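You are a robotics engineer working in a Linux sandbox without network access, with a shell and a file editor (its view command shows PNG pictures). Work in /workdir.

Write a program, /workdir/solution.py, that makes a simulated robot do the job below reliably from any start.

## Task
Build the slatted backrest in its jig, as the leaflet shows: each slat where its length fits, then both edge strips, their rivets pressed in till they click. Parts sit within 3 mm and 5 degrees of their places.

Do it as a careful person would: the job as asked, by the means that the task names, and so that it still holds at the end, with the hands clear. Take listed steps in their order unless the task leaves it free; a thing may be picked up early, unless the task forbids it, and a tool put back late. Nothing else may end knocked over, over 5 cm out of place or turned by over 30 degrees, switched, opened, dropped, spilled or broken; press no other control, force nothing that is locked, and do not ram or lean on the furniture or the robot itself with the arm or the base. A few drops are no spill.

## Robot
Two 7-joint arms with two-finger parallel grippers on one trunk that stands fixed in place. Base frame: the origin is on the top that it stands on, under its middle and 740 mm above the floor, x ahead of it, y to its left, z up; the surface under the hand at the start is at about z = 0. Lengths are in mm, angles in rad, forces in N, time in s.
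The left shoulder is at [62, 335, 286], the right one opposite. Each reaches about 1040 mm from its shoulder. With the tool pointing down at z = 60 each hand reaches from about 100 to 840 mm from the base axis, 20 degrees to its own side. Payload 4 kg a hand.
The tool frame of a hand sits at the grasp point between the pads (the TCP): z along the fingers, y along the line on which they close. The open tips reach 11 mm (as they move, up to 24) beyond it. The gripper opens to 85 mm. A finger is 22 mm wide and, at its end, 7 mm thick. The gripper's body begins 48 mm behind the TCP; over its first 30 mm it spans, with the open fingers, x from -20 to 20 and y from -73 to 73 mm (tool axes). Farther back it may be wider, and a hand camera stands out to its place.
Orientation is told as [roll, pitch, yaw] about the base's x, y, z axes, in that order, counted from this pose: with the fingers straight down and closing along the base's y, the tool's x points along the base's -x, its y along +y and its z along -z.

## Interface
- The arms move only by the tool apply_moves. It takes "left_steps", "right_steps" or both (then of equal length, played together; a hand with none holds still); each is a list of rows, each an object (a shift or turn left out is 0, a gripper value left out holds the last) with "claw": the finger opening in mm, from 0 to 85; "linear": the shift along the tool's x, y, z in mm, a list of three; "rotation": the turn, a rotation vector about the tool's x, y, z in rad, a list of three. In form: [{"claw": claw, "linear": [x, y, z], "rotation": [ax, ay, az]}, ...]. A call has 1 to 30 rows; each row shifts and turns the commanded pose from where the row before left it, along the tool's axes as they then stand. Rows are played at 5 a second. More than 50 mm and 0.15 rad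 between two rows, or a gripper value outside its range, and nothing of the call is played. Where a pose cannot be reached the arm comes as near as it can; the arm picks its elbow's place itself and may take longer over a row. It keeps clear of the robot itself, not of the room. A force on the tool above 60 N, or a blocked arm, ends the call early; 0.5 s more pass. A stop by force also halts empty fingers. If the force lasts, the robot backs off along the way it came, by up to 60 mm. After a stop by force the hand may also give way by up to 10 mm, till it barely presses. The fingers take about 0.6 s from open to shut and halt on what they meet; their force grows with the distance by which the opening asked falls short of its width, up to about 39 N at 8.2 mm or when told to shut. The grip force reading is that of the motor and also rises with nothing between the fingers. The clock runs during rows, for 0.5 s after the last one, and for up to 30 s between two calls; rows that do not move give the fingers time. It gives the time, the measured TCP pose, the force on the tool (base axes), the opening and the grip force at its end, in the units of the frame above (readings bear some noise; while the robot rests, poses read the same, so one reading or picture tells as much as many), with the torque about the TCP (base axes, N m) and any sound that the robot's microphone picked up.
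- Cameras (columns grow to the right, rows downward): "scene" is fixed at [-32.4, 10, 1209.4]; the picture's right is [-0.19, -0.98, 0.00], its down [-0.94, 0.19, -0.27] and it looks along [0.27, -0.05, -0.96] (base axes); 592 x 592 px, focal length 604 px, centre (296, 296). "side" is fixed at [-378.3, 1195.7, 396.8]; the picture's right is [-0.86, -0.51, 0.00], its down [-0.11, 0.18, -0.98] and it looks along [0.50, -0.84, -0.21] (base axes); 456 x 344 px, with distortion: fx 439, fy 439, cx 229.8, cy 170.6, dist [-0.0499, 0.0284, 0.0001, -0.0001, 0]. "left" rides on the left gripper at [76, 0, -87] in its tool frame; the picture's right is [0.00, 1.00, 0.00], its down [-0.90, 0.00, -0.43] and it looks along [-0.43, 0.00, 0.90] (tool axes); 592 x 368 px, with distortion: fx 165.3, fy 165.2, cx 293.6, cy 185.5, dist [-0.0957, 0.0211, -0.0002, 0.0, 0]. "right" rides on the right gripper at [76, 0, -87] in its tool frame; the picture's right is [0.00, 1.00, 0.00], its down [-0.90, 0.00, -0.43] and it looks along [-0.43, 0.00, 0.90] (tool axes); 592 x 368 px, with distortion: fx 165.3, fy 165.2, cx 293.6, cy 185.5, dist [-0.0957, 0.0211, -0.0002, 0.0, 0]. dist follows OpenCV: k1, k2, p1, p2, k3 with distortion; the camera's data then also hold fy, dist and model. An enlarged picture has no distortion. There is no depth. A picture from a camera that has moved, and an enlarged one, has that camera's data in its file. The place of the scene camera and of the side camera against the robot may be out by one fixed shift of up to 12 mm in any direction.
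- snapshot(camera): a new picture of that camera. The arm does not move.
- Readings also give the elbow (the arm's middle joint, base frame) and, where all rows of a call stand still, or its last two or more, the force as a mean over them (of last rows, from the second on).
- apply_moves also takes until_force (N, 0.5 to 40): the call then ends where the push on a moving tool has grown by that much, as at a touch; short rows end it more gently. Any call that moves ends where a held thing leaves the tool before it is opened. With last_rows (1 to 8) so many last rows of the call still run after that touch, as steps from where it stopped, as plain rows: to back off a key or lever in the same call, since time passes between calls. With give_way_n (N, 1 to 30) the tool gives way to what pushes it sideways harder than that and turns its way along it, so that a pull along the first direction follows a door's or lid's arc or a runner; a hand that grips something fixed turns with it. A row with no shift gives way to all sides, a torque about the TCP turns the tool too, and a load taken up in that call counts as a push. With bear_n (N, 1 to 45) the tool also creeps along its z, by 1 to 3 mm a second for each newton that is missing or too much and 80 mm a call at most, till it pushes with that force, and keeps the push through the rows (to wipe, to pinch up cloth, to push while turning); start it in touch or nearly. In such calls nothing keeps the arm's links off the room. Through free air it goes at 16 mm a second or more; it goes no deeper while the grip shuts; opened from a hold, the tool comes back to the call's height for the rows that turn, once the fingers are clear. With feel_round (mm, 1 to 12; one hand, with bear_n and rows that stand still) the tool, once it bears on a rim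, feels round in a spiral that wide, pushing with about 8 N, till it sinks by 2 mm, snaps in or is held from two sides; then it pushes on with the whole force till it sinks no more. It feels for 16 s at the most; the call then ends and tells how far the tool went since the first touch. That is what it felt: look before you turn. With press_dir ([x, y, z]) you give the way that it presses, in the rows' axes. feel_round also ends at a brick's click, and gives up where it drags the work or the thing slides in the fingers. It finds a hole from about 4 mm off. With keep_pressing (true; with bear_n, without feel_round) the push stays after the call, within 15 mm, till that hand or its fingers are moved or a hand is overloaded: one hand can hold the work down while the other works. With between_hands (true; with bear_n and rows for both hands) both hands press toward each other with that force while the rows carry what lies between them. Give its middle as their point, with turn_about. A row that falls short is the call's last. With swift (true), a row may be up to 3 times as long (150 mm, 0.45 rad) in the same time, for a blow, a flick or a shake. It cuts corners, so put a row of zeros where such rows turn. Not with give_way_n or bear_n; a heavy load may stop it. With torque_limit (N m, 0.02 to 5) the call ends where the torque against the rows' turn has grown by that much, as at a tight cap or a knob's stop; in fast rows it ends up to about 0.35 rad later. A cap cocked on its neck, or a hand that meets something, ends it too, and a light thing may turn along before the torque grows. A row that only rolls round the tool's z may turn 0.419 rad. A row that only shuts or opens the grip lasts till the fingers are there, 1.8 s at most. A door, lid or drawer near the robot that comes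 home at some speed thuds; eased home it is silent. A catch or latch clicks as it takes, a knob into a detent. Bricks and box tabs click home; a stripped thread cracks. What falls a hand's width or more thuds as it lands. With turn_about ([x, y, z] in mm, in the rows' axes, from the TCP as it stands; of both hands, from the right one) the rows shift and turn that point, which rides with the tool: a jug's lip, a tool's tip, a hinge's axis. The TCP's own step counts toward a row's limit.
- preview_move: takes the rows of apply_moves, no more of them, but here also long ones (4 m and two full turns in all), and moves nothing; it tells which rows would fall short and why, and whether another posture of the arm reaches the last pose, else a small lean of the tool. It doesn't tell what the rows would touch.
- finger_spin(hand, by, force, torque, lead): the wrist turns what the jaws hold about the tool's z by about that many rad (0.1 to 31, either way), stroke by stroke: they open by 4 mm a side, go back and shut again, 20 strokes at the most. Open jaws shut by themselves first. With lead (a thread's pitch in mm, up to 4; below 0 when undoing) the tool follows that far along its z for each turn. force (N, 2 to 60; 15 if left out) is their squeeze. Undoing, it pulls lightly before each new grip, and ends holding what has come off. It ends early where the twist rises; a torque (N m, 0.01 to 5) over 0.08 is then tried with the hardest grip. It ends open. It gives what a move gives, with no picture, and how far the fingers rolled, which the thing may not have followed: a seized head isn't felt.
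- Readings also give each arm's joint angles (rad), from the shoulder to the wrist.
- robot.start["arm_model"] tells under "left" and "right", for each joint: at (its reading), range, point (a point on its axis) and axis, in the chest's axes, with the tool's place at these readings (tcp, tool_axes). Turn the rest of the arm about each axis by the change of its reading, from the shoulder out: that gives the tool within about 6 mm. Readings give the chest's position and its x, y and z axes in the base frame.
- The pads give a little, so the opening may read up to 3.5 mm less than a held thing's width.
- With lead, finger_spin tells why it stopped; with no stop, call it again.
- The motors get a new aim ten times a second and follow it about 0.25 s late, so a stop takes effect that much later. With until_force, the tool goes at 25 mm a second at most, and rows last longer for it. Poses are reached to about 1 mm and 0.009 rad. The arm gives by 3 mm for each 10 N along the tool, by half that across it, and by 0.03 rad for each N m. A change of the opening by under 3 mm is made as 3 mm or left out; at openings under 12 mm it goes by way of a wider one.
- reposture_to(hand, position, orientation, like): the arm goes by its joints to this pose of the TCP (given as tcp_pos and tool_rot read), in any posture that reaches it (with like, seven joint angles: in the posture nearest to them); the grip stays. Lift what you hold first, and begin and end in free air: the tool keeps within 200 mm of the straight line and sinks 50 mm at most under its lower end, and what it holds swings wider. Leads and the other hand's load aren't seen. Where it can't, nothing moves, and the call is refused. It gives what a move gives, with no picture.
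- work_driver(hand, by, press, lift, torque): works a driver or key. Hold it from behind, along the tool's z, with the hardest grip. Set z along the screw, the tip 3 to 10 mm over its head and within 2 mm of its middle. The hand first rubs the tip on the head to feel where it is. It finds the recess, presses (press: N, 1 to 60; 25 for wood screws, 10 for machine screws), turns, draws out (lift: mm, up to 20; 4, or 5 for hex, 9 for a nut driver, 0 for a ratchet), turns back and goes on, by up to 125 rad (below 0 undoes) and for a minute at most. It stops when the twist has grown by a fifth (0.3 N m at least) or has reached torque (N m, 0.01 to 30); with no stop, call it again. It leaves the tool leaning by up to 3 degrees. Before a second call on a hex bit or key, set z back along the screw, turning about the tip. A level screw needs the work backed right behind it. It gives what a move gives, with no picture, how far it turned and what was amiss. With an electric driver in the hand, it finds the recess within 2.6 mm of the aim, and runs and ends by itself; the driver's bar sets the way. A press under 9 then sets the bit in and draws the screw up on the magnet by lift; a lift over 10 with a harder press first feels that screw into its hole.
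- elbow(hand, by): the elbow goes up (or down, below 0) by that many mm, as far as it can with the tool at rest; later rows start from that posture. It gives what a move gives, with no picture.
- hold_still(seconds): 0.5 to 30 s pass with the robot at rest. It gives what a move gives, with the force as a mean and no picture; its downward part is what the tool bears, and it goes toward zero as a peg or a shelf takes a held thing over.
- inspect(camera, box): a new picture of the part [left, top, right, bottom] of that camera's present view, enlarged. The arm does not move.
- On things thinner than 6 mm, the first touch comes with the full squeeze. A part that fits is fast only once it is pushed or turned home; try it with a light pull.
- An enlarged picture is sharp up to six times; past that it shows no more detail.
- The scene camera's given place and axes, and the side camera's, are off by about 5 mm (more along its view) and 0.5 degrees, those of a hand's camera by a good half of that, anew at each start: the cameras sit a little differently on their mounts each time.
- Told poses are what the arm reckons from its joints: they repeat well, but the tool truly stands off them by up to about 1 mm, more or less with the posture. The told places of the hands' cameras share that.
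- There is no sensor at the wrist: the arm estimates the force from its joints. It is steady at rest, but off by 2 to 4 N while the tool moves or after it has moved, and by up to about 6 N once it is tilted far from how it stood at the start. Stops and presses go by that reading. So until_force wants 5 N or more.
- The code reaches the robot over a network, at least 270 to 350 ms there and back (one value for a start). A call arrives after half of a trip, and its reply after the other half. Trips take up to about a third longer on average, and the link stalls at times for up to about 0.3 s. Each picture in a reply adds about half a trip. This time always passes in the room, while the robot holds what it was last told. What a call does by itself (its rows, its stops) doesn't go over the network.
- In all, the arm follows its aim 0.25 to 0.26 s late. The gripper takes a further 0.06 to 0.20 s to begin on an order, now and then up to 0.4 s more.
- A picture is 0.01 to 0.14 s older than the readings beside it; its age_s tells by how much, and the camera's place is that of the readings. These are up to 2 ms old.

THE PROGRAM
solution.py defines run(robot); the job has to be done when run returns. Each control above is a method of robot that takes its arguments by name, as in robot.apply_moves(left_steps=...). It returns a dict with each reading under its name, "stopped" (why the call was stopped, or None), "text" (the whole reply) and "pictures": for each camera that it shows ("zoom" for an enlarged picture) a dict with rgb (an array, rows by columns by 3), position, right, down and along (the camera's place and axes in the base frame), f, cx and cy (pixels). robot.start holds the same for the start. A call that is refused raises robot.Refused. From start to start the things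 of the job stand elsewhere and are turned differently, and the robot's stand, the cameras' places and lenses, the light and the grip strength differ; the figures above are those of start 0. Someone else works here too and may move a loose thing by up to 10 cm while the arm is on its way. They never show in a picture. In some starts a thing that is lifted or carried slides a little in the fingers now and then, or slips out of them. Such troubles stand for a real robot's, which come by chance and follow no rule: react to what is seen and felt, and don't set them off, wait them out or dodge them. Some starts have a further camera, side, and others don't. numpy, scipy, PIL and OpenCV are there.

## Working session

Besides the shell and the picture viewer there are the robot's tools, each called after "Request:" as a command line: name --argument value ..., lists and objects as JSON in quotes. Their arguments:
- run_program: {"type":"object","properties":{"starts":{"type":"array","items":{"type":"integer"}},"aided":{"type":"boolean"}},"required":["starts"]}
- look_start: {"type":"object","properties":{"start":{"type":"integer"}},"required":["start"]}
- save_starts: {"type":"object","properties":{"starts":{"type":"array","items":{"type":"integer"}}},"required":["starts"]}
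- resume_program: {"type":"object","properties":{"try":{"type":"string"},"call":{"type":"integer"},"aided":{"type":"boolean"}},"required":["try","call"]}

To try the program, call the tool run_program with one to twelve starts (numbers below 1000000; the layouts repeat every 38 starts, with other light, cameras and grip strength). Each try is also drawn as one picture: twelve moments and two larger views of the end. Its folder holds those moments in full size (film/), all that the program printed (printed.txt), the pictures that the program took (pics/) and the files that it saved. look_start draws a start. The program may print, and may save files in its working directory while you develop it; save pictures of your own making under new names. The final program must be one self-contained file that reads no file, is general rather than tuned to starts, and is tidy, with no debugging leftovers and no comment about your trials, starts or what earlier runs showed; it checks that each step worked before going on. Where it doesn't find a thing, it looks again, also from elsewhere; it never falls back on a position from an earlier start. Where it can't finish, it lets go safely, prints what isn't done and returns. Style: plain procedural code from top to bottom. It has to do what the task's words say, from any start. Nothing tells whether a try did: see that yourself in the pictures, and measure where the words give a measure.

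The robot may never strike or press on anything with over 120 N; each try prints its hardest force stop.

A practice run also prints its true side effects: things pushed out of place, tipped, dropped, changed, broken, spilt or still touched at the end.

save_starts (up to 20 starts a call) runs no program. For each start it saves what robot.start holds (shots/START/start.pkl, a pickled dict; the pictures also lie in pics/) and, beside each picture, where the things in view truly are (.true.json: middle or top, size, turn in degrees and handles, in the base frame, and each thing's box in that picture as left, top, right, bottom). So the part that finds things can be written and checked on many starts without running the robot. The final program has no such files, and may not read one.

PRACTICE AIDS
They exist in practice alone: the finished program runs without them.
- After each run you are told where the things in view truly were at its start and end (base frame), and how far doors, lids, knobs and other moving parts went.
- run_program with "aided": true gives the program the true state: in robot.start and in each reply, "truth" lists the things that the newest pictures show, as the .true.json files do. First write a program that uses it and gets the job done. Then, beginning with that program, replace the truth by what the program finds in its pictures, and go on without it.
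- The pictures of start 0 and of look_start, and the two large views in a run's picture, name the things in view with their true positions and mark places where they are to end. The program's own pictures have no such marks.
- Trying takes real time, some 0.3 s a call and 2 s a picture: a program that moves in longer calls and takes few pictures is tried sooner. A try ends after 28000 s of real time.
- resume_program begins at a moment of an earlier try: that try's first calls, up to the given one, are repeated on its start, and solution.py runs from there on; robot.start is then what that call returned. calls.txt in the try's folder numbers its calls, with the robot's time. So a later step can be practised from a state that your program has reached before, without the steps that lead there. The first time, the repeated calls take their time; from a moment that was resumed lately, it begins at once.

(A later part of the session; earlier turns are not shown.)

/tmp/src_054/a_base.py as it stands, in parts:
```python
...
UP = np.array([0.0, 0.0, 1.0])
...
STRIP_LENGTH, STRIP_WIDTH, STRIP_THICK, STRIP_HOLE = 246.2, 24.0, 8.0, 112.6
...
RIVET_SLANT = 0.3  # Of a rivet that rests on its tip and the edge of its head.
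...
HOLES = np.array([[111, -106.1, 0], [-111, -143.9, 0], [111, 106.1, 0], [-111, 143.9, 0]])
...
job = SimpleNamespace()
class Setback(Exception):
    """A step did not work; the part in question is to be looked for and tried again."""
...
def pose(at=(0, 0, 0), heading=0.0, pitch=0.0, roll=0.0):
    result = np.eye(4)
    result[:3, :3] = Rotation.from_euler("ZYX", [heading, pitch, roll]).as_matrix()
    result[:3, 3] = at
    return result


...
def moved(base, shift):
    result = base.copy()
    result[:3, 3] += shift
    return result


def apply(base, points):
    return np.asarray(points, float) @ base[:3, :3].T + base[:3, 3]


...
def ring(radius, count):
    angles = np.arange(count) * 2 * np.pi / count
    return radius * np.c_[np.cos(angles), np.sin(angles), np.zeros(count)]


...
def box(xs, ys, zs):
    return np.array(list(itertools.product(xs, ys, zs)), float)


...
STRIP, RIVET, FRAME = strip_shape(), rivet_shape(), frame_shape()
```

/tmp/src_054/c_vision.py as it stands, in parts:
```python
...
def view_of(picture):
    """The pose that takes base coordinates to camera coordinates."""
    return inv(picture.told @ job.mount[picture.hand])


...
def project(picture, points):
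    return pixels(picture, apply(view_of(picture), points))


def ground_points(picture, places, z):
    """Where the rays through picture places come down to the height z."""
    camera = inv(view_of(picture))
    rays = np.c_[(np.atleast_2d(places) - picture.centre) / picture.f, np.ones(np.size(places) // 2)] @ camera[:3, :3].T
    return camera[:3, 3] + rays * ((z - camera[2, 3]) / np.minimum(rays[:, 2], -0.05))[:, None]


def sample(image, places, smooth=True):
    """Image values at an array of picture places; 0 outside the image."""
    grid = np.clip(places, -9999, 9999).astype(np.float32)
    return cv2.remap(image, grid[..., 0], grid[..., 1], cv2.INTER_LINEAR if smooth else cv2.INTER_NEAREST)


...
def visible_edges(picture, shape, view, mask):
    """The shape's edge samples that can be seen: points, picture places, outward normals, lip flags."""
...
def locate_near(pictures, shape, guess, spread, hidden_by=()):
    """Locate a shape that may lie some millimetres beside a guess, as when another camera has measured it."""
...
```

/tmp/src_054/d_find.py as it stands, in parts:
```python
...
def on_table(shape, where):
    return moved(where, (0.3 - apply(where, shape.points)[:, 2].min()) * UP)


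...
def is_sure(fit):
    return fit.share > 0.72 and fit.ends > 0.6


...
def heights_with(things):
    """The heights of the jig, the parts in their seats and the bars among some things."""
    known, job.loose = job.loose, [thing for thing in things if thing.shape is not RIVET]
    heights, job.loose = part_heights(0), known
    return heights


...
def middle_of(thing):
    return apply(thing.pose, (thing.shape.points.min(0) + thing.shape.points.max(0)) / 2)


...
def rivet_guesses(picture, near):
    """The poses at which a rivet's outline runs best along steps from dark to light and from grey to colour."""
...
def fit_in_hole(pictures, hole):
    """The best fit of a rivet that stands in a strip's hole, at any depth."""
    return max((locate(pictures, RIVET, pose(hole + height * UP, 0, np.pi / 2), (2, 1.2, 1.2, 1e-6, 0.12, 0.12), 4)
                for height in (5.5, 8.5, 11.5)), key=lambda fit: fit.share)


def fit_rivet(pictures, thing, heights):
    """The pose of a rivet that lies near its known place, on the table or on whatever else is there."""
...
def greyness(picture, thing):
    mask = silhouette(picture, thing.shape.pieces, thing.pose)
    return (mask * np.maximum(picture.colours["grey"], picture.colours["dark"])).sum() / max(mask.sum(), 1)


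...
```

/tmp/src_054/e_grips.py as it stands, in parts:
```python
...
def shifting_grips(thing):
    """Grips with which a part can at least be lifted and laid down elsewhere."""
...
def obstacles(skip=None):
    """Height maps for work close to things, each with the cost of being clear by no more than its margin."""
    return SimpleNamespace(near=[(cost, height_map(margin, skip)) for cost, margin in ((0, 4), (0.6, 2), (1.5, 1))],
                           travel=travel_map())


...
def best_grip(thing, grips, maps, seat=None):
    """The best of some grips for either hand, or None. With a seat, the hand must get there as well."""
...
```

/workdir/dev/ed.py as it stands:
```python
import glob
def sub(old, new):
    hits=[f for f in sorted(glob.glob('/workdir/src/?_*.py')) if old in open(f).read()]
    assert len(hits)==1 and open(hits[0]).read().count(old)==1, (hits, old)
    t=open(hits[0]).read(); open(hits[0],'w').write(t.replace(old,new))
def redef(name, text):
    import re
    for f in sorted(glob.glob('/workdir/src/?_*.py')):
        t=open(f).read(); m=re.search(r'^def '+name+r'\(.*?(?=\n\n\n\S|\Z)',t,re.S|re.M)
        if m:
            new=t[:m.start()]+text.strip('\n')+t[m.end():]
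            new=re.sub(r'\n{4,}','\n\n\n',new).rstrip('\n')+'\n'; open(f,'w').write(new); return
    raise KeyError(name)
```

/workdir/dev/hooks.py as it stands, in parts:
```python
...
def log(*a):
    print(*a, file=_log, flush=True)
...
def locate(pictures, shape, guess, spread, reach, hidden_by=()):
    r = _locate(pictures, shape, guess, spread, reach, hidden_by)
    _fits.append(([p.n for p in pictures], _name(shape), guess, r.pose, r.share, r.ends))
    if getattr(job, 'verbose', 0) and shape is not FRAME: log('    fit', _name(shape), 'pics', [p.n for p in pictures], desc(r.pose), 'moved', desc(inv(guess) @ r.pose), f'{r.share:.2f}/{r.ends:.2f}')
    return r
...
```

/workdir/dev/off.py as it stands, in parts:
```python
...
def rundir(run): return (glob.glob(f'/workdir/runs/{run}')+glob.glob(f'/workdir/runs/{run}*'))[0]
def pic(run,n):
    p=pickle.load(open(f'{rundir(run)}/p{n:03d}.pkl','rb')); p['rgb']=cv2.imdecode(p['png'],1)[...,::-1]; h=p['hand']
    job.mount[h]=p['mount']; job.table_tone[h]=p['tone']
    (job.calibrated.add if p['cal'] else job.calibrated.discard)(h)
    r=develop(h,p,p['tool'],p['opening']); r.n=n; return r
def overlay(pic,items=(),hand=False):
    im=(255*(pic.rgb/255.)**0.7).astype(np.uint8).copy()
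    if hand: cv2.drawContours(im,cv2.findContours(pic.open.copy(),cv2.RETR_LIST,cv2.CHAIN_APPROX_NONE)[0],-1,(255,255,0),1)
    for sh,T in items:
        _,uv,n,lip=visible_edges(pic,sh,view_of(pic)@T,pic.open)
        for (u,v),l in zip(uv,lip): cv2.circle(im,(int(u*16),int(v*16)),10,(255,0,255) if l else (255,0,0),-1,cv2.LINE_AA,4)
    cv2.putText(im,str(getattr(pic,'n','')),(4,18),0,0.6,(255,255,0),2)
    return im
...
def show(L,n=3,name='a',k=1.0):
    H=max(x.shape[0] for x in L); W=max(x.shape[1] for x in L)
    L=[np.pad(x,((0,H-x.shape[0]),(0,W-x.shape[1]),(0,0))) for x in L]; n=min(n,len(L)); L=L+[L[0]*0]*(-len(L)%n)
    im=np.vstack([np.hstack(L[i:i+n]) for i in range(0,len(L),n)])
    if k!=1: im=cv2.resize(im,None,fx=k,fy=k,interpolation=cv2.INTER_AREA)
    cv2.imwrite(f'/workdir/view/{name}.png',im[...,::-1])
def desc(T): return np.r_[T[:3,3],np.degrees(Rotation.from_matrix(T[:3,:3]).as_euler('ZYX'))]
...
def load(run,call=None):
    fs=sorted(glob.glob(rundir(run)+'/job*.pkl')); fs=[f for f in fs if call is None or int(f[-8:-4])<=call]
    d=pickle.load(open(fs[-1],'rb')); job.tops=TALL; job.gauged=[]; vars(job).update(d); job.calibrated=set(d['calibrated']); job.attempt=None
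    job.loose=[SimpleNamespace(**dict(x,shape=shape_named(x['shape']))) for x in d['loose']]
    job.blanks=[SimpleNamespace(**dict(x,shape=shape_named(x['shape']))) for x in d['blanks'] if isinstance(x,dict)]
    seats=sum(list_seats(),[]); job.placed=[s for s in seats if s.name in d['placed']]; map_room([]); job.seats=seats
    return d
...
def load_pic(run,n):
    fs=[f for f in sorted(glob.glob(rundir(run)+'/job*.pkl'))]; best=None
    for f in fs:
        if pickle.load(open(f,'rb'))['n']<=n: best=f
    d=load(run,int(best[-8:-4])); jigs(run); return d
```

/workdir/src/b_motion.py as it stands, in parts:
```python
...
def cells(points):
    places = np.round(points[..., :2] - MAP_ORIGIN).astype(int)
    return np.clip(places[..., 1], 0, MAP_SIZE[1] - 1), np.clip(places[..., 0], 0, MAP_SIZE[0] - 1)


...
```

View /workdir/runs/055_start158/film.png

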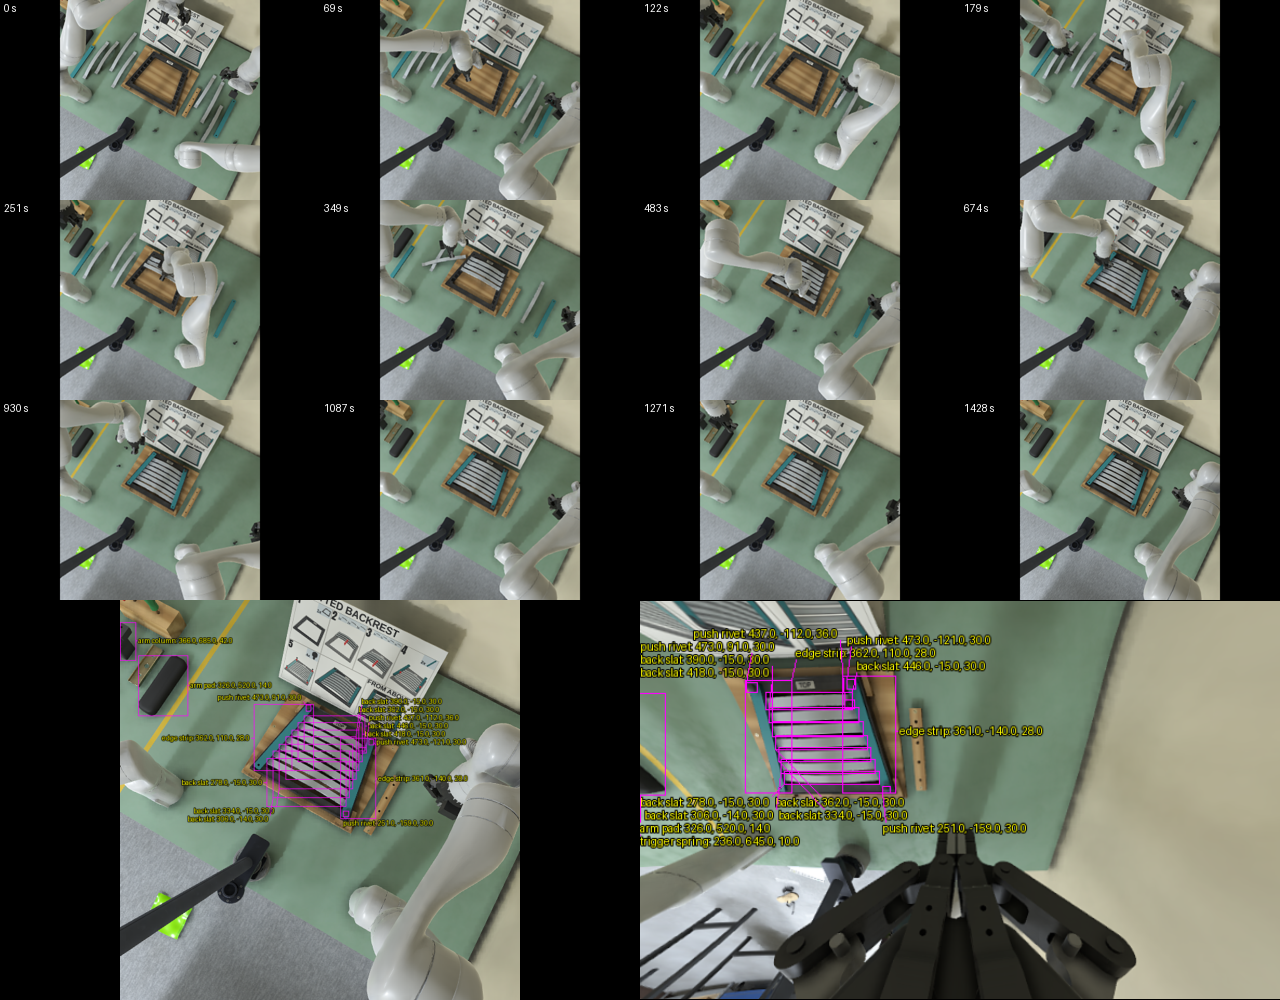

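```bash
cd /workdir; sed -n 330,585p src/d_find.py
```

```text
def quality(fit):
    return fit.share + 0.3 * fit.ends


def fit_slat(pictures, shape, guess, others):
    """Fit a slat and settle which one it is. If its ends are not clear, either end is held and each length tried."""
    def refit(slat, where):
        return locate(pictures, slat, where, (1, 1, 1, 0.02, 0.01, 0.01), 1.5, others)

    rough = locate(pictures, shape, guess, (6, 4, 4, 0.05, 0.05, 0.05, 0.05), 10, others)
    fit = refit(slat_of_length(shape.length * rough.stretch), rough.pose)
    if fit.share < 0.6 or fit.ends > 0.6:
        return fit
    return max((refit(slat, rough.pose @ pose((side * (slat.length - shape.length * rough.stretch) / 2, 0, 0)))
                for slat in missing_slats() for side in (-1, 1)), key=quality)


def fit_bar(pictures, shape, guesses, others):
    """The best fit of a bar among the guesses."""
    fits, others = [], same_colour(shape, others)
    for guess in guesses:
        if shape is STRIP:
            fits.append(locate(pictures, shape, guess, (6, 4, 4, 0.05, 0.05, 0.05), 10, others))
        else:
            fits.append(fit_slat(pictures, shape, guess, others))
        if is_sure(fits[-1]):
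            break
    fit = max(fits, key=quality)
    heading, pitch, roll = Rotation.from_matrix(fit.pose[:3, :3]).as_euler("ZYX")
    if abs(pitch) < 0.03 and abs(np.sin(2 * roll)) < 0.25 and apply(fit.pose, fit.shape.points)[:, 2].min() < 5:
        fit.pose = on_table(fit.shape, pose(fit.pose[:3, 3], heading, 0, round(2 * roll / np.pi) * np.pi / 2))
    return fit


def nearest_pictures(pictures, point):
    """The two pictures that show a point most nearly from above."""
    showing = [p for p in pictures if sample(p.open, project(p, point)[None, None], False)[0, 0]]
    showing = [picture for picture in showing if picture.hand in job.calibrated] or showing
    return sorted(showing, key=lambda picture: norm(picture.told[:2, 3] - point[:2]))[:2]


def lies_at(thing, centre, heading):
    """Whether a part lies about at a place and, if it is a bar, along a heading."""
    own = heading_of(thing.pose[:3, 0])
    along, aside, _ = abs((centre - middle_of(thing)) @ pose(heading=own)[:3, :3])
    aligned = thing.shape is RIVET or abs(np.sin(heading - own)) < 0.1
    return along < 8 + 0.3 * thing.shape.length and aside < 13 and aligned


def is_among(thing, things):
    return any(lies_at(other, middle_of(thing), heading_of(thing.pose[:3, 0]))
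               for other in same_colour(thing.shape, things))


def heights_with(things):
    """The heights of the jig, the parts in their seats and the bars among some things."""
    known, job.loose = job.loose, [thing for thing in things if thing.shape is not RIVET]
    heights, job.loose = part_heights(0), known
    return heights


def nearest_first(pictures, find):
    """What is found in each of the pictures, in the order of the distance from its camera."""
    seen = [(norm(picture.told[:2, 3] - patch.centre[:2]), patch) for picture in pictures for patch in find(picture)]
    return [patch for _, patch in sorted(seen, key=lambda pair: pair[0])]


def find_bars(pictures):
    """The loose slats and strips that some pictures show."""
    known = [thing for thing in job.loose if thing.shape is not RIVET and is_sure(thing)]
    found, heights = [], heights_with([])
    for kind in (SLATS[0], STRIP):
        for patch in nearest_first(pictures, lambda picture: bar_patches(picture, kind)):
            place = patch.centre, patch.heading
            if any(lies_at(thing, *place) for thing in same_colour(kind, found) if is_sure(thing)):
                continue
            shape = STRIP if kind is STRIP else slat_of_length(patch.length)
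            others = [thing for thing in found + known if is_sure(thing) and not lies_at(thing, *place)]
            guesses = [resting(shape, pose(*place, 0, roll) @ pose(-shape.height / 2 * UP), heights)
                       for roll in rolls_of(shape)]
            fit = fit_bar(nearest_pictures(pictures, patch.centre), shape, guesses, others + job.placed)
            if fit.share > 0.5:
                found.append(fit)
    for thing in known:
        showing = nearest_pictures(pictures, middle_of(thing))
        if showing and not is_among(thing, filter(is_sure, found)):
            if locate(showing, thing.shape, thing.pose, (1, 1, 1, 0.01, 0.01, 0.01), 2).share > 0.35:
                found.append(thing)
    return found


def find_parts(pictures):
    """Bring the list of loose parts up to date with some pictures."""
    unseen = [thing for thing in job.loose if not nearest_pictures(pictures, middle_of(thing))]
    found = find_bars(pictures)
    heights, known = heights_with(found), found + same_colour(RIVET, job.placed)
    for patch in nearest_first(pictures, lambda picture: rivet_patches(picture, known)):
        guess = resting(RIVET, pose(patch.centre - 5 * towards(patch.heading), patch.heading), heights)
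        found.append(SimpleNamespace(shape=RIVET, pose=guess, share=0.5 * patch.surround, ends=0.0))
    job.loose = []
    for thing in sorted(found + unseen, key=lambda thing: not is_sure(thing)):
        listed = thing.shape.colour == "slat" and any(other.shape is thing.shape for other in job.loose)
        if not (listed and is_sure(thing)) and not is_among(thing, job.loose + job.placed):
            job.loose.append(thing)


def middle_of(thing):
    return apply(thing.pose, (thing.shape.points.min(0) + thing.shape.points.max(0)) / 2)


def rivet_patches(picture, known):
    """Dark patches of a rivet's size that have table, wood or the backrest all round them."""
    scale = picture.f / (picture.told[2, 3] - 8)
    bars = [silhouette(picture, thing.shape.pieces, thing.pose) for thing in job.placed if thing.shape is not RIVET]
    frame = silhouette(picture, [np.vstack(FRAME.rails)] if bars else FRAME.rails, job.frame, 1 + 2 * scale)
    mask = 1 - frame + frame * cv2.erode(np.max([0 * frame] + bars, 0), disc(2 * scale))
    mask &= (picture.colours["dark"] > 0.5) & uncovered(picture, known)
    found = patches(picture, cv2.morphologyEx(mask, cv2.MORPH_CLOSE, disc(max(1, scale))), 8, 4.8)
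    covered = frame | (1 - uncovered(picture, known))
    backdrop = np.maximum(picture.colours["table"] + picture.colours["wood"], 0.7 * covered).astype(np.float32)
    for patch in found:
        patch.surround = sample(backdrop, project(picture, patch.centre + ring(22, 24))[None]).mean()
    return [patch for patch in found if 7 < patch.length < 38 and 5 < patch.width < 27 and patch.surround > 0.55
            and job.room[cells(patch.centre)] < TALL]


def forget(thing):
    job.loose = [other for other in job.loose if other is not thing]


def rivet_guesses(picture, near):
    """The poses at which a rivet's outline runs best along steps from dark to light and from grey to colour."""
    scale = picture.f / norm(picture.told[:3, 3] - near)
    slopes = 0
    for image, level in ((np.log(picture.rgb.mean(2) + 4), 0.06), (-picture.colours["grey"], 0.15)):
        slope = np.dstack(np.gradient(cv2.GaussianBlur(image, (0, 0), 0.7 * scale))[::-1]) * scale
        slopes += (slope / (norm(slope, axis=2, keepdims=True) + level)).astype(np.float32)
    shifts = scale * box(*[np.arange(-13, 13.1, 0.65)] * 2, [0])[:, None, :2]
    matches = []
    for heading, pitch in [*itertools.product(np.radians(np.arange(0, 360, 7.5)), (0.3, -0.05)), (0, -np.pi / 2)]:
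        where = pose(near, heading, pitch) @ pose((-3.5, 0, 0))
        _, places, normals, _ = visible_edges(picture, RIVET, view_of(picture) @ where, picture.open)
        if len(places) > 20:
            scores = (sample(slopes, places + shifts) * normals).sum((1, 2)) / (len(places) + 25)
            shift = ground_points(picture, project(picture, near) + shifts[scores.argmax()], near[2])[0] - near
            matches.append((scores.max(), where[:3, 3] + shift, heading, pitch))
    # One outline cannot tell a shank that slants down from one that slants up.
    matches = sorted(matches, key=lambda match: -match[0])[:3]
    return [pose(at, heading, slant) for _, at, heading, pitch in matches
            for slant in ((0.3, -0.05, -0.35) if pitch > -1 else (pitch, -pitch))]


def fit_in_hole(pictures, hole):
    """The best fit of a rivet that stands in a strip's hole, at any depth."""
    return max((locate(pictures, RIVET, pose(hole + height * UP, 0, np.pi / 2), (2, 1.2, 1.2, 1e-6, 0.12, 0.12), 4)
                for height in (5.5, 8.5, 11.5)), key=lambda fit: fit.share)


def fit_rivet(pictures, thing, heights):
    """The pose of a rivet that lies near its known place, on the table or on whatever else is there."""
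    eye = inv(view_of(pictures[0]))[:3, 3]
    fits = [locate(pictures, RIVET, thing.pose, (2, 2, 2, 1e-6, 0.15, 0.15), 4)]
    fits += [fit_in_hole(pictures, hole) for hole in apply(job.frame, HOLES + STRIP_THICK * UP)
             if norm((hole - thing.pose[:3, 3])[:2]) < 15]
    for guess in rivet_guesses(pictures[0], middle_of(thing)):
        lowest = apply(guess, RIVET.points)[:, 2].min()
        for level in np.unique(np.round(heights[cells(guess[:3, 3] + ring(4, 6))] / 3) * 3):
            ray = guess[:3, 3] - eye
            where = moved(guess, ray * (level - lowest) / ray[2])
            fits.append(locate(pictures, RIVET, where, (2, 2, 2, 1e-6, 0.15, 0.15), 3))
    fit = max(fits, key=lambda fit: fit.share)
    if apply(fit.pose, RIVET.points)[:, 2].min() < 3.5:
        height = on_table(RIVET, fit.pose)[2, 3]
        fit.pose[:3, 3] = ground_points(pictures[0], project(pictures[0], fit.pose[:3, 3]), height)[0]
    return fit


def greyness(picture, thing):
    mask = silhouette(picture, thing.shape.pieces, thing.pose)
    return (mask * np.maximum(picture.colours["grey"], picture.colours["dark"])).sum() / max(mask.sum(), 1)


def examine_rivet(thing, others):
    pictures = look_twice(middle_of(thing) + ring(22, 4), 190)
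    fit = fit_rivet(pictures, thing, heights_with(others))
    return fit if fit.share > 0.7 and greyness(pictures[0], fit) > 0.45 else None


def is_measured(fit):
    """Whether a part's pose is known well enough to take it with a narrow opening."""
    return fit.share > 0.6 and fit.ends > 0.4


def examine_bar(thing, others):
    """Fit a bar to pictures from above and from both its sides. If its outline is not clear, a rough pose has to do."""
    points, across = apply(thing.pose, thing.shape.points), towards(heading_of(thing.pose[:3, 0]) + np.pi / 2)
    pictures = []
    for side in (0, 0.45, -0.45):
        pictures.append(look(points, 270, [pictures[0].hand] if pictures else job.calibrated,
                             lambda tool, eye: 12 * abs((eye - middle_of(thing)) @ across / 270 - side),
                             (points[::8, None] + ring(35, 4)).reshape(-1, 3)))
    if norm((middle_of(thing) - job.frame[:3, 3])[:2]) < 150:
        sight_frame(pictures, job.placed + [thing])
    fit = fit_bar(pictures, thing.shape, [thing.pose], others + job.placed)
    if is_sure(fit):
        return fit
    rough = hunt(pictures, thing.shape, others)
    fit = max(fit, fit_bar(pictures, thing.shape, [guess.pose for guess in rough], others + job.placed), key=quality)
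    # The pictures may disagree by too much for the short ends to show in all; the one from above tells them best.
    hidden_by = same_colour(fit.shape, others + job.placed)
    fit.ends = max(fit.ends, locate(pictures[:1], fit.shape, fit.pose, (2, 1, 2, 0.01, 0.01, 0.01), 2, hidden_by).ends)
    return fit if is_measured(fit) or fit.share > 0.78 else rough[0] if rough[0].score > 0.35 else None


def examine(thing):
    """Measure from close by how a part lies, and which slat it is."""
    forget(thing)
    fit = (examine_rivet if thing.shape is RIVET else examine_bar)(thing, list(filter(is_sure, job.loose)))
    if fit is None:
        if thing.share > 0.5:
            job.missed_at = middle_of(thing)
        job.blanks.append(thing)
        raise Setback("the part does not lie where it was seen")
    job.loose = [other for other in job.loose if not is_among(other, [fit])] + [fit]
    return fit


def search(shape):
    """The loose parts that may be of a shape. If none is known, look where one was missed, then everywhere.

    Things that have already been examined in vain are passed over, till nothing else is left.
    """
    def candidates():
        return [thing for thing in job.loose
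                if (thing.shape is shape or thing.shape.colour == shape.colour and not is_sure(thing))
                and (is_sure(thing) or not is_among(thing, job.blanks))]

    def look_through(pictures):
        find_parts(pictures)
        if pictures and shape is not RIVET and not candidates():
            job.loose += [thing for thing in hunt(pictures, shape, job.loose + job.blanks)[:1] if thing.score > 0.25]

    if job.missed_at is not None:
        near, job.missed_at = job.missed_at * [1, 1, 0], None
        with contextlib.suppress(Setback):
            look_through(look_twice(near + ring(30, 4), 400, ring(130 + shape.points[:, 0].max(), 8) + near))
    for x, height in ((330, 427), (220, 380), (440, 427)):
        if not candidates():
            look_through(scan_table(x, height))
            map_room([])
        if not candidates() and x == 220:
            job.blanks = []
    if not candidates():
        raise Setback("the part is nowhere to be seen")
    return candidates()
```

```bash
cd /workdir; cat > /tmp/t12.py <<'EOF'
exec(open('dev/off.py').read())
run='055_start158'; F=pickle.load(open(rundir(run)+'/fits.pkl','rb')); L=[]
for n in (184,186,187,200,201,216):
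    load_pic(run,n); p=pic(run,n)
    fs=[f for f in F if n in f[0] and f[1]=='rivet']
    if fs:
        g=max(fs,key=lambda f:f[4]); print(n,len(fs),desc(g[3]),g[4], greyness(p,SimpleNamespace(shape=RIVET,pose=g[3])))
    L+=[overlay(p,[(RIVET,g[3])] if fs else [])]
show(L,3)
EOF
python /tmp/t12.py; grep -n "look " runs/055_start158/log.txt | tail -36 | head -8 | cut -c1-150
```

```text
186 10 [ 444.31 -106.39   34.   -124.98   -2.68   -0.12] 0.6157894736842106 0.8562138151357132
187 10 [ 444.31 -106.39   34.   -124.98   -2.68   -0.12] 0.6157894736842106 0.8230749804102732
200 25 [468.82 -89.9   30.52 -89.1  -15.88  -0.28] 0.4120603015075377 0.9744053147903095
201 25 [468.82 -89.9   30.52 -89.1  -15.88  -0.28] 0.4120603015075377 0.8610223907271242
216 10 [ 443.88 -106.87   35.16 -119.31  -23.05   -0.25] 0.6282722513089005 0.8713955937399647
253: look right pic 181 [ 324.2  -152.4   115.1   -45.07    0.   -179.89] [ 0.59  0.34 -0.    2.2   0.    0.61  1.37] cpu 0.2 t 1221.7
254: look right pic 182 [306.6  -90.8  115.1  -22.72  -0.11 179.83] [ 0.77  0.38 -0.    2.12 -0.    0.64  1.17] cpu 0.2 t 1224.0
265: look left pic 184 [415.2  -15.3  313.   -67.7    0.   179.89] [-0.77  0.45  0.01  1.25 -0.    1.44  0.42] cpu 0.2 t 1253.5
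266: look left pic 185 [ 316.8  -137.3   312.7   -89.93    0.11  179.83] [-1.05  0.55 -0.02  1.09  0.01  1.5   0.5 ] cpu 0.3 t 1256.2
268: look left pic 186 [ 447.5   -31.6   139.6   -89.99    0.   -179.89] [-0.73  0.68 -0.02  1.45  0.02  1.02  0.81] cpu 0.3 t 1259.4
269: look left pic 187 [ 387.    -93.4   139.5   -89.99    0.11 -179.77] [-0.9   0.69 -0.03  1.43  0.03  1.02  0.64] cpu 0.2 t 1261.6
273: look right pic 188 [ 330.1  -457.9   340.2   -90.1    -0.23 -180.  ] [-0.58 -0.02  0.13  1.77 -0.    1.39  1.12] cpu 0.2 t 1267.3
274: look right pic 189 [ 329.8  -265.8   340.    -89.99   -0.23 -179.89] [ 0.17 -0.07  0.05  1.82 -0.    1.39  1.8 ] cpu 0.4 t 1274.6
```

View /workdir/view/a.png

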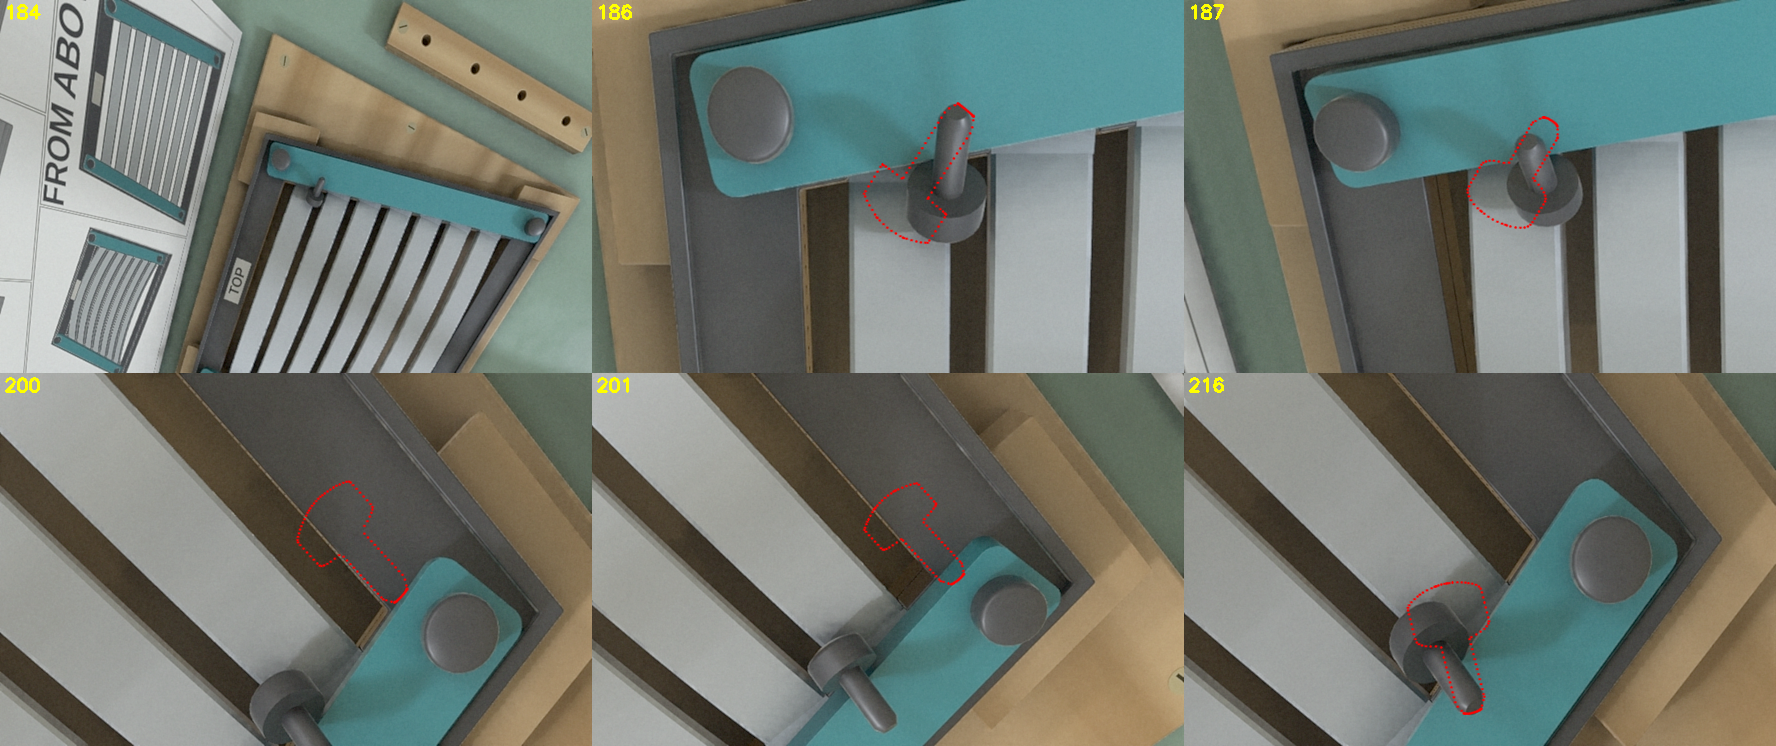

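```bash
cd /workdir; cat > /tmp/e3.py <<'EOF'
exec(open('/workdir/dev/ed.py').read())
redef('rivet_guesses','''def rivet_guesses(picture, near, pitches):
    """The poses at which a rivet's outline runs best along steps from dark to light and from grey to colour."""
    scale = picture.f / norm(picture.told[:3, 3] - near)
    slopes = 0
    for image, level in ((np.log(picture.rgb.mean(2) + 4), 0.06), (-picture.colours["grey"], 0.15)):
        slope = np.dstack(np.gradient(cv2.GaussianBlur(image, (0, 0), 0.7 * scale))[::-1]) * scale
        slopes += (slope / (norm(slope, axis=2, keepdims=True) + level)).astype(np.float32)
    shifts = scale * box(*[np.arange(-13, 13.1, 0.65)] * 2, [0])[:, None, :2]
    matches = []
    for heading, pitch in [*itertools.product(np.radians(np.arange(0, 360, 7.5)), pitches), (0, -np.pi / 2)]:
        where = pose(near, heading, pitch) @ pose((-3.5, 0, 0))
        _, places, normals, _ = visible_edges(picture, RIVET, view_of(picture) @ where, picture.open)
        if len(places) > 20:
            scores = (sample(slopes, places + shifts) * normals).sum((1, 2)) / (len(places) + 25)
            shift = ground_points(picture, project(picture, near) + shifts[scores.argmax()], near[2])[0] - near
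            matches.append((scores.max(), where[:3, 3] + shift, heading, pitch))
    # One outline cannot tell a shank that slants down from one that slants up.
    matches = sorted(matches, key=lambda match: -match[0])[:3]
    return [pose(at, heading, slant) for _, at, heading, pitch in matches
            for slant in ((0.3, -0.05, -0.35) if abs(pitch) < 0.5 else (pitch, -pitch))]
''')
sub('''    for guess in rivet_guesses(pictures[0], middle_of(thing)):
        lowest = apply(guess, RIVET.points)[:, 2].min()
        for level in np.unique(np.round(heights[cells(guess[:3, 3] + ring(4, 6))] / 3) * 3):
            ray = guess[:3, 3] - eye
            where = moved(guess, ray * (level - lowest) / ray[2])
            fits.append(locate(pictures, RIVET, where, (2, 2, 2, 1e-6, 0.15, 0.15), 3))
    fit = max(fits, key=lambda fit: fit.share)
''','''    for pitches in ((RIVET_SLANT, -0.05), (0.65, -0.65), (1.0, -1.0)):
        for guess in rivet_guesses(pictures[0], middle_of(thing), pitches):
            lowest, ray = apply(guess, RIVET.points)[:, 2].min(), guess[:3, 3] - eye
            for level in np.unique(np.round(heights[cells(guess[:3, 3] + ring(4, 6))] / 3) * 3):
                where = moved(guess, ray * (level - lowest) / ray[2])
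                fits.append(locate(pictures, RIVET, where, (2, 2, 2, 1e-6, 0.15, 0.15), 3))
        fit = max(fits, key=lambda fit: fit.share)
        if fit.share > 0.85:
            break
''')
EOF
python /tmp/e3.py; cat > /tmp/t13.py <<'EOF'
exec(open('dev/off.py').read())
import time
run='055_start158'; F=pickle.load(open(rundir(run)+'/fits.pkl','rb')); L=[]
for n in (186,200,214,216):
    load_pic(run,n); P=[pic(run,n),pic(run,n+1)]
    g=[f for f in F if f[0]==[n,n+1] and f[1]=='rivet'][0][2]
    thing=SimpleNamespace(shape=RIVET,pose=g); t=time.time()
    fit=fit_rivet(P,thing,heights_with([])); print(n,desc(g),desc(fit.pose),fit.share,greyness(P[0],fit),time.time()-t)
    L+=[overlay(p,[(RIVET,fit.pose)]) for p in P]
    if fit.share>0.7:
        job.loose=[fit]; maps=obstacles(fit); t=time.time()
        gr=best_grip(fit,shifting_grips(fit),maps); print(gr and (gr.hand,gr.cost,gr.total,desc(gr.tool),gr.opening),time.time()-t)
show(L,4,k=0.7)
EOF
python /tmp/t13.py
```

```text
186 [ 441.02 -108.19   36.48    0.09    0.      0.  ] [ 437.71 -106.87   32.88  -99.16  -41.26   -3.7 ] 0.7692307692307693 0.9285929977647868 1.511340618133545
('right', np.float64(3.0655844155844156), np.float64(3.0655844155844156), array([ 438.72, -111.08,   60.31,   -9.16,    0.  ,  180.  ]), np.float64(33.504457477108815)) 0.5232081413269043
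200 [450.41 -89.15  42.04   0.06   0.     0.  ] [ 463.59 -102.59   32.27 -150.51   36.36   -0.3 ] 0.5617283950617284 0.9079790098712914 1.8460397720336914
214 [450.15 -88.36  42.04   0.25   0.     0.  ] [ 462.34 -103.42   31.05 -152.05   34.34   -1.2 ] 0.5 0.8782479196866637 2.1522128582000732
216 [ 460.22 -105.4    36.48  168.91    0.      0.  ] [ 443.88 -106.87   35.16 -119.31  -23.05   -0.25] 0.6282722513089005 0.8713955937399647 1.2700791358947754
```

View /workdir/view/a.png

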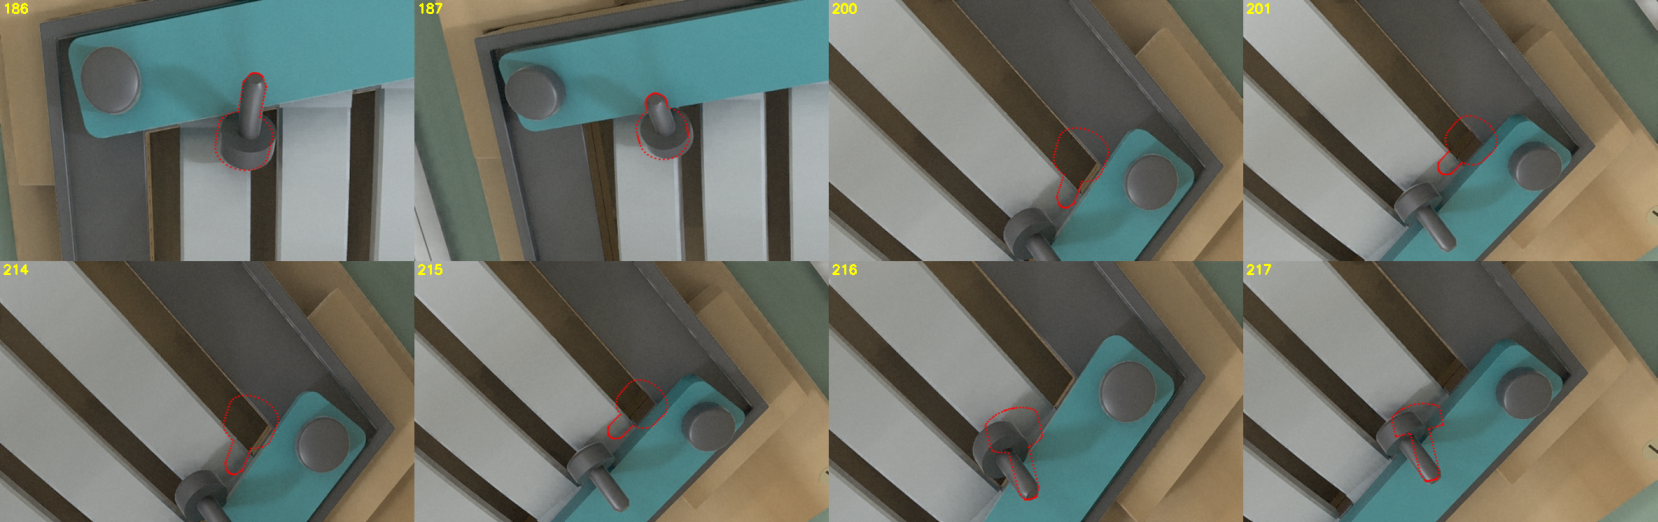

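```bash
cd /workdir; cat > /tmp/e4.py <<'EOF'
exec(open('/workdir/dev/ed.py').read())
redef('fit_rivet','''def fit_rivet(pictures, thing, heights):
    """The pose of a rivet that lies near its known place, on the table or on whatever else is there."""
    spread = (2, 2, 2, 1e-6, 0.15, 0.15)
    fits = [locate(pictures, RIVET, thing.pose, spread, 4)]
    fits += [fit_in_hole(pictures, hole) for hole in apply(job.frame, HOLES + STRIP_THICK * UP)
             if norm((hole - thing.pose[:3, 3])[:2]) < 15]
    for picture, pitches in itertools.product(pictures, ((RIVET_SLANT, -0.05), (0.65, -0.65), (1.0, -1.0))):
        for guess in rivet_guesses(picture, middle_of(thing), pitches):
            lowest, ray = apply(guess, RIVET.points)[:, 2].min(), guess[:3, 3] - inv(view_of(picture))[:3, 3]
            for level in np.unique(np.round(heights[cells(guess[:3, 3] + ring(4, 6))] / 3) * 3):
                fits.append(locate(pictures, RIVET, moved(guess, ray * (level - lowest) / ray[2]), spread, 3))
        fit = max(fits, key=lambda fit: fit.share)
        if fit.share > 0.85:
            break
    else:
        fit = max(fit, locate_near(pictures, RIVET, fit.pose, spread), key=lambda fit: fit.share)
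    if apply(fit.pose, RIVET.points)[:, 2].min() < 3.5:
        height = on_table(RIVET, fit.pose)[2, 3]
        fit.pose[:3, 3] = ground_points(pictures[0], project(pictures[0], fit.pose[:3, 3]), height)[0]
    return fit
''')
EOF
python /tmp/e4.py; python /tmp/t13.py; cat > /tmp/t14.py <<'EOF'
exec(open('dev/off.py').read())
import os,time
L=[]
for run in sorted(os.listdir('runs')):
    if run[:3] not in ('042','046','047','050','054'): continue
    txt=open(rundir(run)+'/log.txt').read(); F=None
    cases=[(int(m[1])-2,None) for m in re.finditer(r'!! examine Setback.* pic (\d+) .*\n!!!! rivet',txt)]
    cases+=[(int(m[1])-1,float(m[2])) for m in re.finditer(r' look \w+ pic (\d+) .*\nexamined rivet .*\] (0\.\d\d)/',txt) if float(m[2])<=0.85]
    for n,old in cases:
        F=F or pickle.load(open(rundir(run)+'/fits.pkl','rb'))
        fs=[f for f in F if f[0]==[n,n+1] and f[1]=='rivet']
        if not fs: continue
        load_pic(run,n); P=[pic(run,n),pic(run,n+1)]
        fit=fit_rivet(P,SimpleNamespace(shape=RIVET,pose=fs[0][2]),heights_with([t for t in job.loose if is_sure(t)]))
        print(run,n,'old',old,'%.2f'%max(f[4] for f in fs),'new %.2f grey %.2f'%(fit.share,greyness(P[0],fit)),desc(fit.pose))
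        L+=[overlay(P[0],[(RIVET,fit.pose)])]
show(L,6,name='b',k=0.5)
EOF
python /tmp/t14.py
```

```text
186 [ 441.02 -108.19   36.48    0.09    0.      0.  ] [ 436.73 -107.1    32.39  -94.27  -42.89   -6.98] 0.864516129032258 0.9305571050100513 3.475036382675171
('left', np.float64(3.053532515940086), np.float64(3.053532515940086), array([ 436.27, -111.  ,   59.77,  179.81,    0.  ,  180.  ]), np.float64(33.207596480363264)) 0.5232739448547363
200 [450.41 -89.15  42.04   0.06   0.     0.  ] [ 447.15 -104.66   35.21   -4.3    21.17   -1.44] 0.5909090909090909 0.9566284960045662 3.9383487701416016
214 [450.15 -88.36  42.04   0.25   0.     0.  ] [ 460.6  -104.98   26.81   -8.43  -15.7     0.28] 0.5276073619631901 0.810751914288458 3.832393169403076
216 [ 460.22 -105.4    36.48  168.91    0.      0.  ] [ 437.31 -107.86   32.86  -93.5   -43.44   -7.47] 0.8579234972677595 0.9316539786138694 2.5159342288970947
('left', np.float64(2.9155844155844157), np.float64(2.9155844155844157), array([ 437.41, -111.61,   60.46,   -3.5 ,    0.  ,  180.  ]), np.float64(33.19568597576004)) 0.4336977005004883
042_start62 131 old None 0.00 new 0.00 grey 0.00 [ 277.59 -347.01    7.75    0.22    0.      0.  ]
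042_start80 171 old None 0.67 new 0.69 grey 0.58 [404.21  87.67  18.12  -1.61  -7.47  -1.52]
046_start63 119 old None 0.54 new 0.54 grey 0.79 [460.58  76.74  24.56 169.96   1.11   0.04]
046_start63 121 old None 0.46 new 0.54 grey 0.33 [404.17  89.33  18.18   6.79   8.86  -1.86]
046_start63 123 old None 0.48 new 0.54 grey 0.34 [348.68  98.89  19.03   2.54  -2.85   2.43]
046_start63 125 old None 0.46 new 0.53 grey 0.34 [320.76 103.66  18.6    4.88   2.95  -0.07]
046_start63 170 old None 0.58 new 0.59 grey 0.00 [ 250.05  693.16    8.23 -169.68   12.79    0.73]
046_start63 172 old None 0.10 new 0.15 grey 0.00 [503.46 739.29   6.83 151.47 -57.54  -1.25]
046_start64 125 old None 0.43 new 0.55 grey 0.33 [ 446.79 -136.62   16.58  -87.36   -6.66   -0.1 ]
046_start64 140 old None 0.59 new 0.59 grey 0.69 [ 240.53 -176.4    33.82   12.52   -3.01    0.13]
046_start70 126 old None 0.44 new 0.48 grey 0.88 [487.92  74.73  34.11  83.87  37.43   0.84]
046_start72 153 old None 0.45 new 0.47 grey 0.50 [ 263.99 -166.89   31.6    -5.07  -33.34    2.87]
046_start74 130 old 0.85 0.85 new 0.85 grey 0.84 [ 349.65 -215.4     7.8   134.5    -1.01   -0.24]
046_start78 130 old None 0.37 new 0.44 grey 0.78 [488.13  74.94  45.96  64.94  60.8    4.23]
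047_start114 197 old None 0.58 new 0.61 grey 1.00 [405.31 -78.46  25.72 105.66  58.21   6.91]
047_start114 199 old None 0.50 new 0.61 grey 0.48 [461.26 -63.16  41.66  95.68  56.08  -1.52]
047_start114 213 old None 0.55 new 0.61 grey 1.00 [427.25 -41.76  58.33 -82.07  58.42   6.72]
047_start114 215 old None 0.52 new 0.57 grey 0.84 [468.59 -51.74  17.44  95.46 -35.45  -3.24]
047_start114 217 old None 0.53 new 0.59 grey 0.78 [455.35 -85.03  40.24 -82.27  -3.67  -0.01]
047_start114 231 old None 0.57 new 0.61 grey 1.00 [405.29 -80.13  26.04 104.15  57.84   5.62]
047_start114 233 old None 0.53 new 0.54 grey 0.30 [462.29 -61.99  32.24  93.55 -14.78  -1.18]
047_start117 261 old None 0.42 new 0.50 grey 0.91 [485.01  76.29  33.72  86.93 -17.41   3.47]
047_start117 273 old None 0.33 new 0.43 grey 0.84 [ 791.41  489.53    6.69 -105.39  -58.96    6.67]
047_start119 131 old 0.7 0.70 new 0.86 grey 0.91 [ 444.6  -105.3    35.25 -170.69   36.04   -3.48]
047_start123 240 old None 0.19 new 0.31 grey 0.00 [550.27 246.28  12.74  50.37  35.98  -1.27]
047_start123 280 old None 0.52 new 0.81 grey 0.31 [ 257.15 -165.56   24.83   97.14   14.48   -0.09]
047_start123 300 old None 0.52 new 0.94 grey 0.11 [ 264.17 -164.35   22.45  103.95    4.45   -0.  ]
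047_start123 320 old None 0.54 new 0.77 grey 0.24 [ 258.69 -165.41   25.37   98.12   20.01   -2.22]
047_start127 119 old None 0.58 new 0.62 grey 0.99 [ 432.36 -207.48   20.97    2.28   -4.56   -0.58]
047_start127 121 old None 0.25 new 0.53 grey 0.99 [ 405.59 -212.11   32.86   -0.52   -1.94    0.34]
047_start127 133 old None 0.28 new 0.38 grey 0.00 [ 245.75 -297.03   16.86  168.54  -37.77   -2.16]
047_start149 187 old None 0.44 new 0.60 grey 0.65 [432.96  84.69  20.16   2.81  -3.38   0.65]
047_start149 222 old None 0.62 new 0.62 grey 0.00 [ 249.71  696.14    8.32 -159.23  -23.76   -2.15]
050_start166 161 old None 0.80 new 0.80 grey 0.00 [ 246.24  693.93    8.32 -167.11  -18.88    0.71]
050_start166 163 old None 0.81 new 0.81 grey 0.02 [251.46 718.13   7.76  88.41   0.23   0.04]
050_start169 132 old None 0.30 new 0.42 grey 0.40 [ 414.48 -143.12   29.43  -13.03  -57.09   -1.63]
050_start169 167 old None 0.36 new 0.56 grey 0.35 [422.81 110.7   30.26 152.51 -58.08  -2.12]
050_start169 169 old None 0.56 new 0.56 grey 0.00 [ 249.01  694.28    8.33 -166.37  -20.24    0.47]
050_start169 171 old None 0.50 new 0.61 grey 0.12 [247.76 720.58   6.96 -98.04 -55.6   -5.8 ]
050_start169 173 old None 0.40 new 0.44 grey 0.18 [236.12 730.58  10.79  21.81  28.68  -0.38]
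050_start172 140 old None 0.55 new 0.62 grey 0.45 [ 248.45 -177.13   26.16  157.41  -40.05    0.06]
050_start172 142 old None 0.49 new 0.62 grey 0.48 [ 271.51 -169.32   29.34 -172.36   -1.25   -0.41]
050_start172 170 old None 0.37 new 0.37 grey 0.24 [220.56 114.13  16.93  12.13  -5.18   0.2 ]
050_start176 131 old None 0.43 new 0.53 grey 0.00 [ 284.68 -335.83    6.46   64.6   -62.7    -4.03]
054_start158 143 old 0.75 0.75 new 0.80 grey 1.00 [383.37 -37.49  48.49 -97.66 -84.89  97.59]
054_start164 127 old None 0.47 new 0.59 grey 0.33 [ 447.94 -238.71   23.16  -90.98    0.72   -0.08]
054_start164 161 old None 0.36 new 0.60 grey 0.53 [ 255.85 -272.15   25.59   11.56  -33.92    6.65]
054_start164 163 old None 0.29 new 0.29 grey 0.99 [ 252.83  -60.71   28.2  -179.52    6.55   -0.03]
054_start164 182 old None 0.27 new 0.34 grey 0.03 [387.75  10.95  34.84  13.89  31.33   3.6 ]
054_start164 184 old None 0.33 new 0.48 grey 0.22 [423.13   9.1   26.69 166.17   3.63  -0.2 ]
054_start165 170 old None 0.58 new 0.66 grey 0.04 [ 423.19 -347.28   17.91  123.2   -59.61   -2.73]
054_start165 172 old None 0.59 new 0.61 grey 0.14 [ 399.08 -355.83    7.91   91.78    3.24    0.32]
054_start165 195 old None 0.33 new 0.50 grey 0.00 [ 230.66 -300.     12.86 -167.     36.46   -1.2 ]
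054_start165 207 old None 0.22 new 0.40 grey 0.50 [236.86  31.26  44.24  80.59  56.49   4.73]
054_start165 219 old None 0.68 new 0.68 grey 0.00 [ 250.03  595.25    8.32 -163.71  -19.32   -0.43]
054_start211 166 old None 0.34 new 0.37 grey 0.88 [514.85  58.44   8.08  -4.68  -7.57  -0.21]
```

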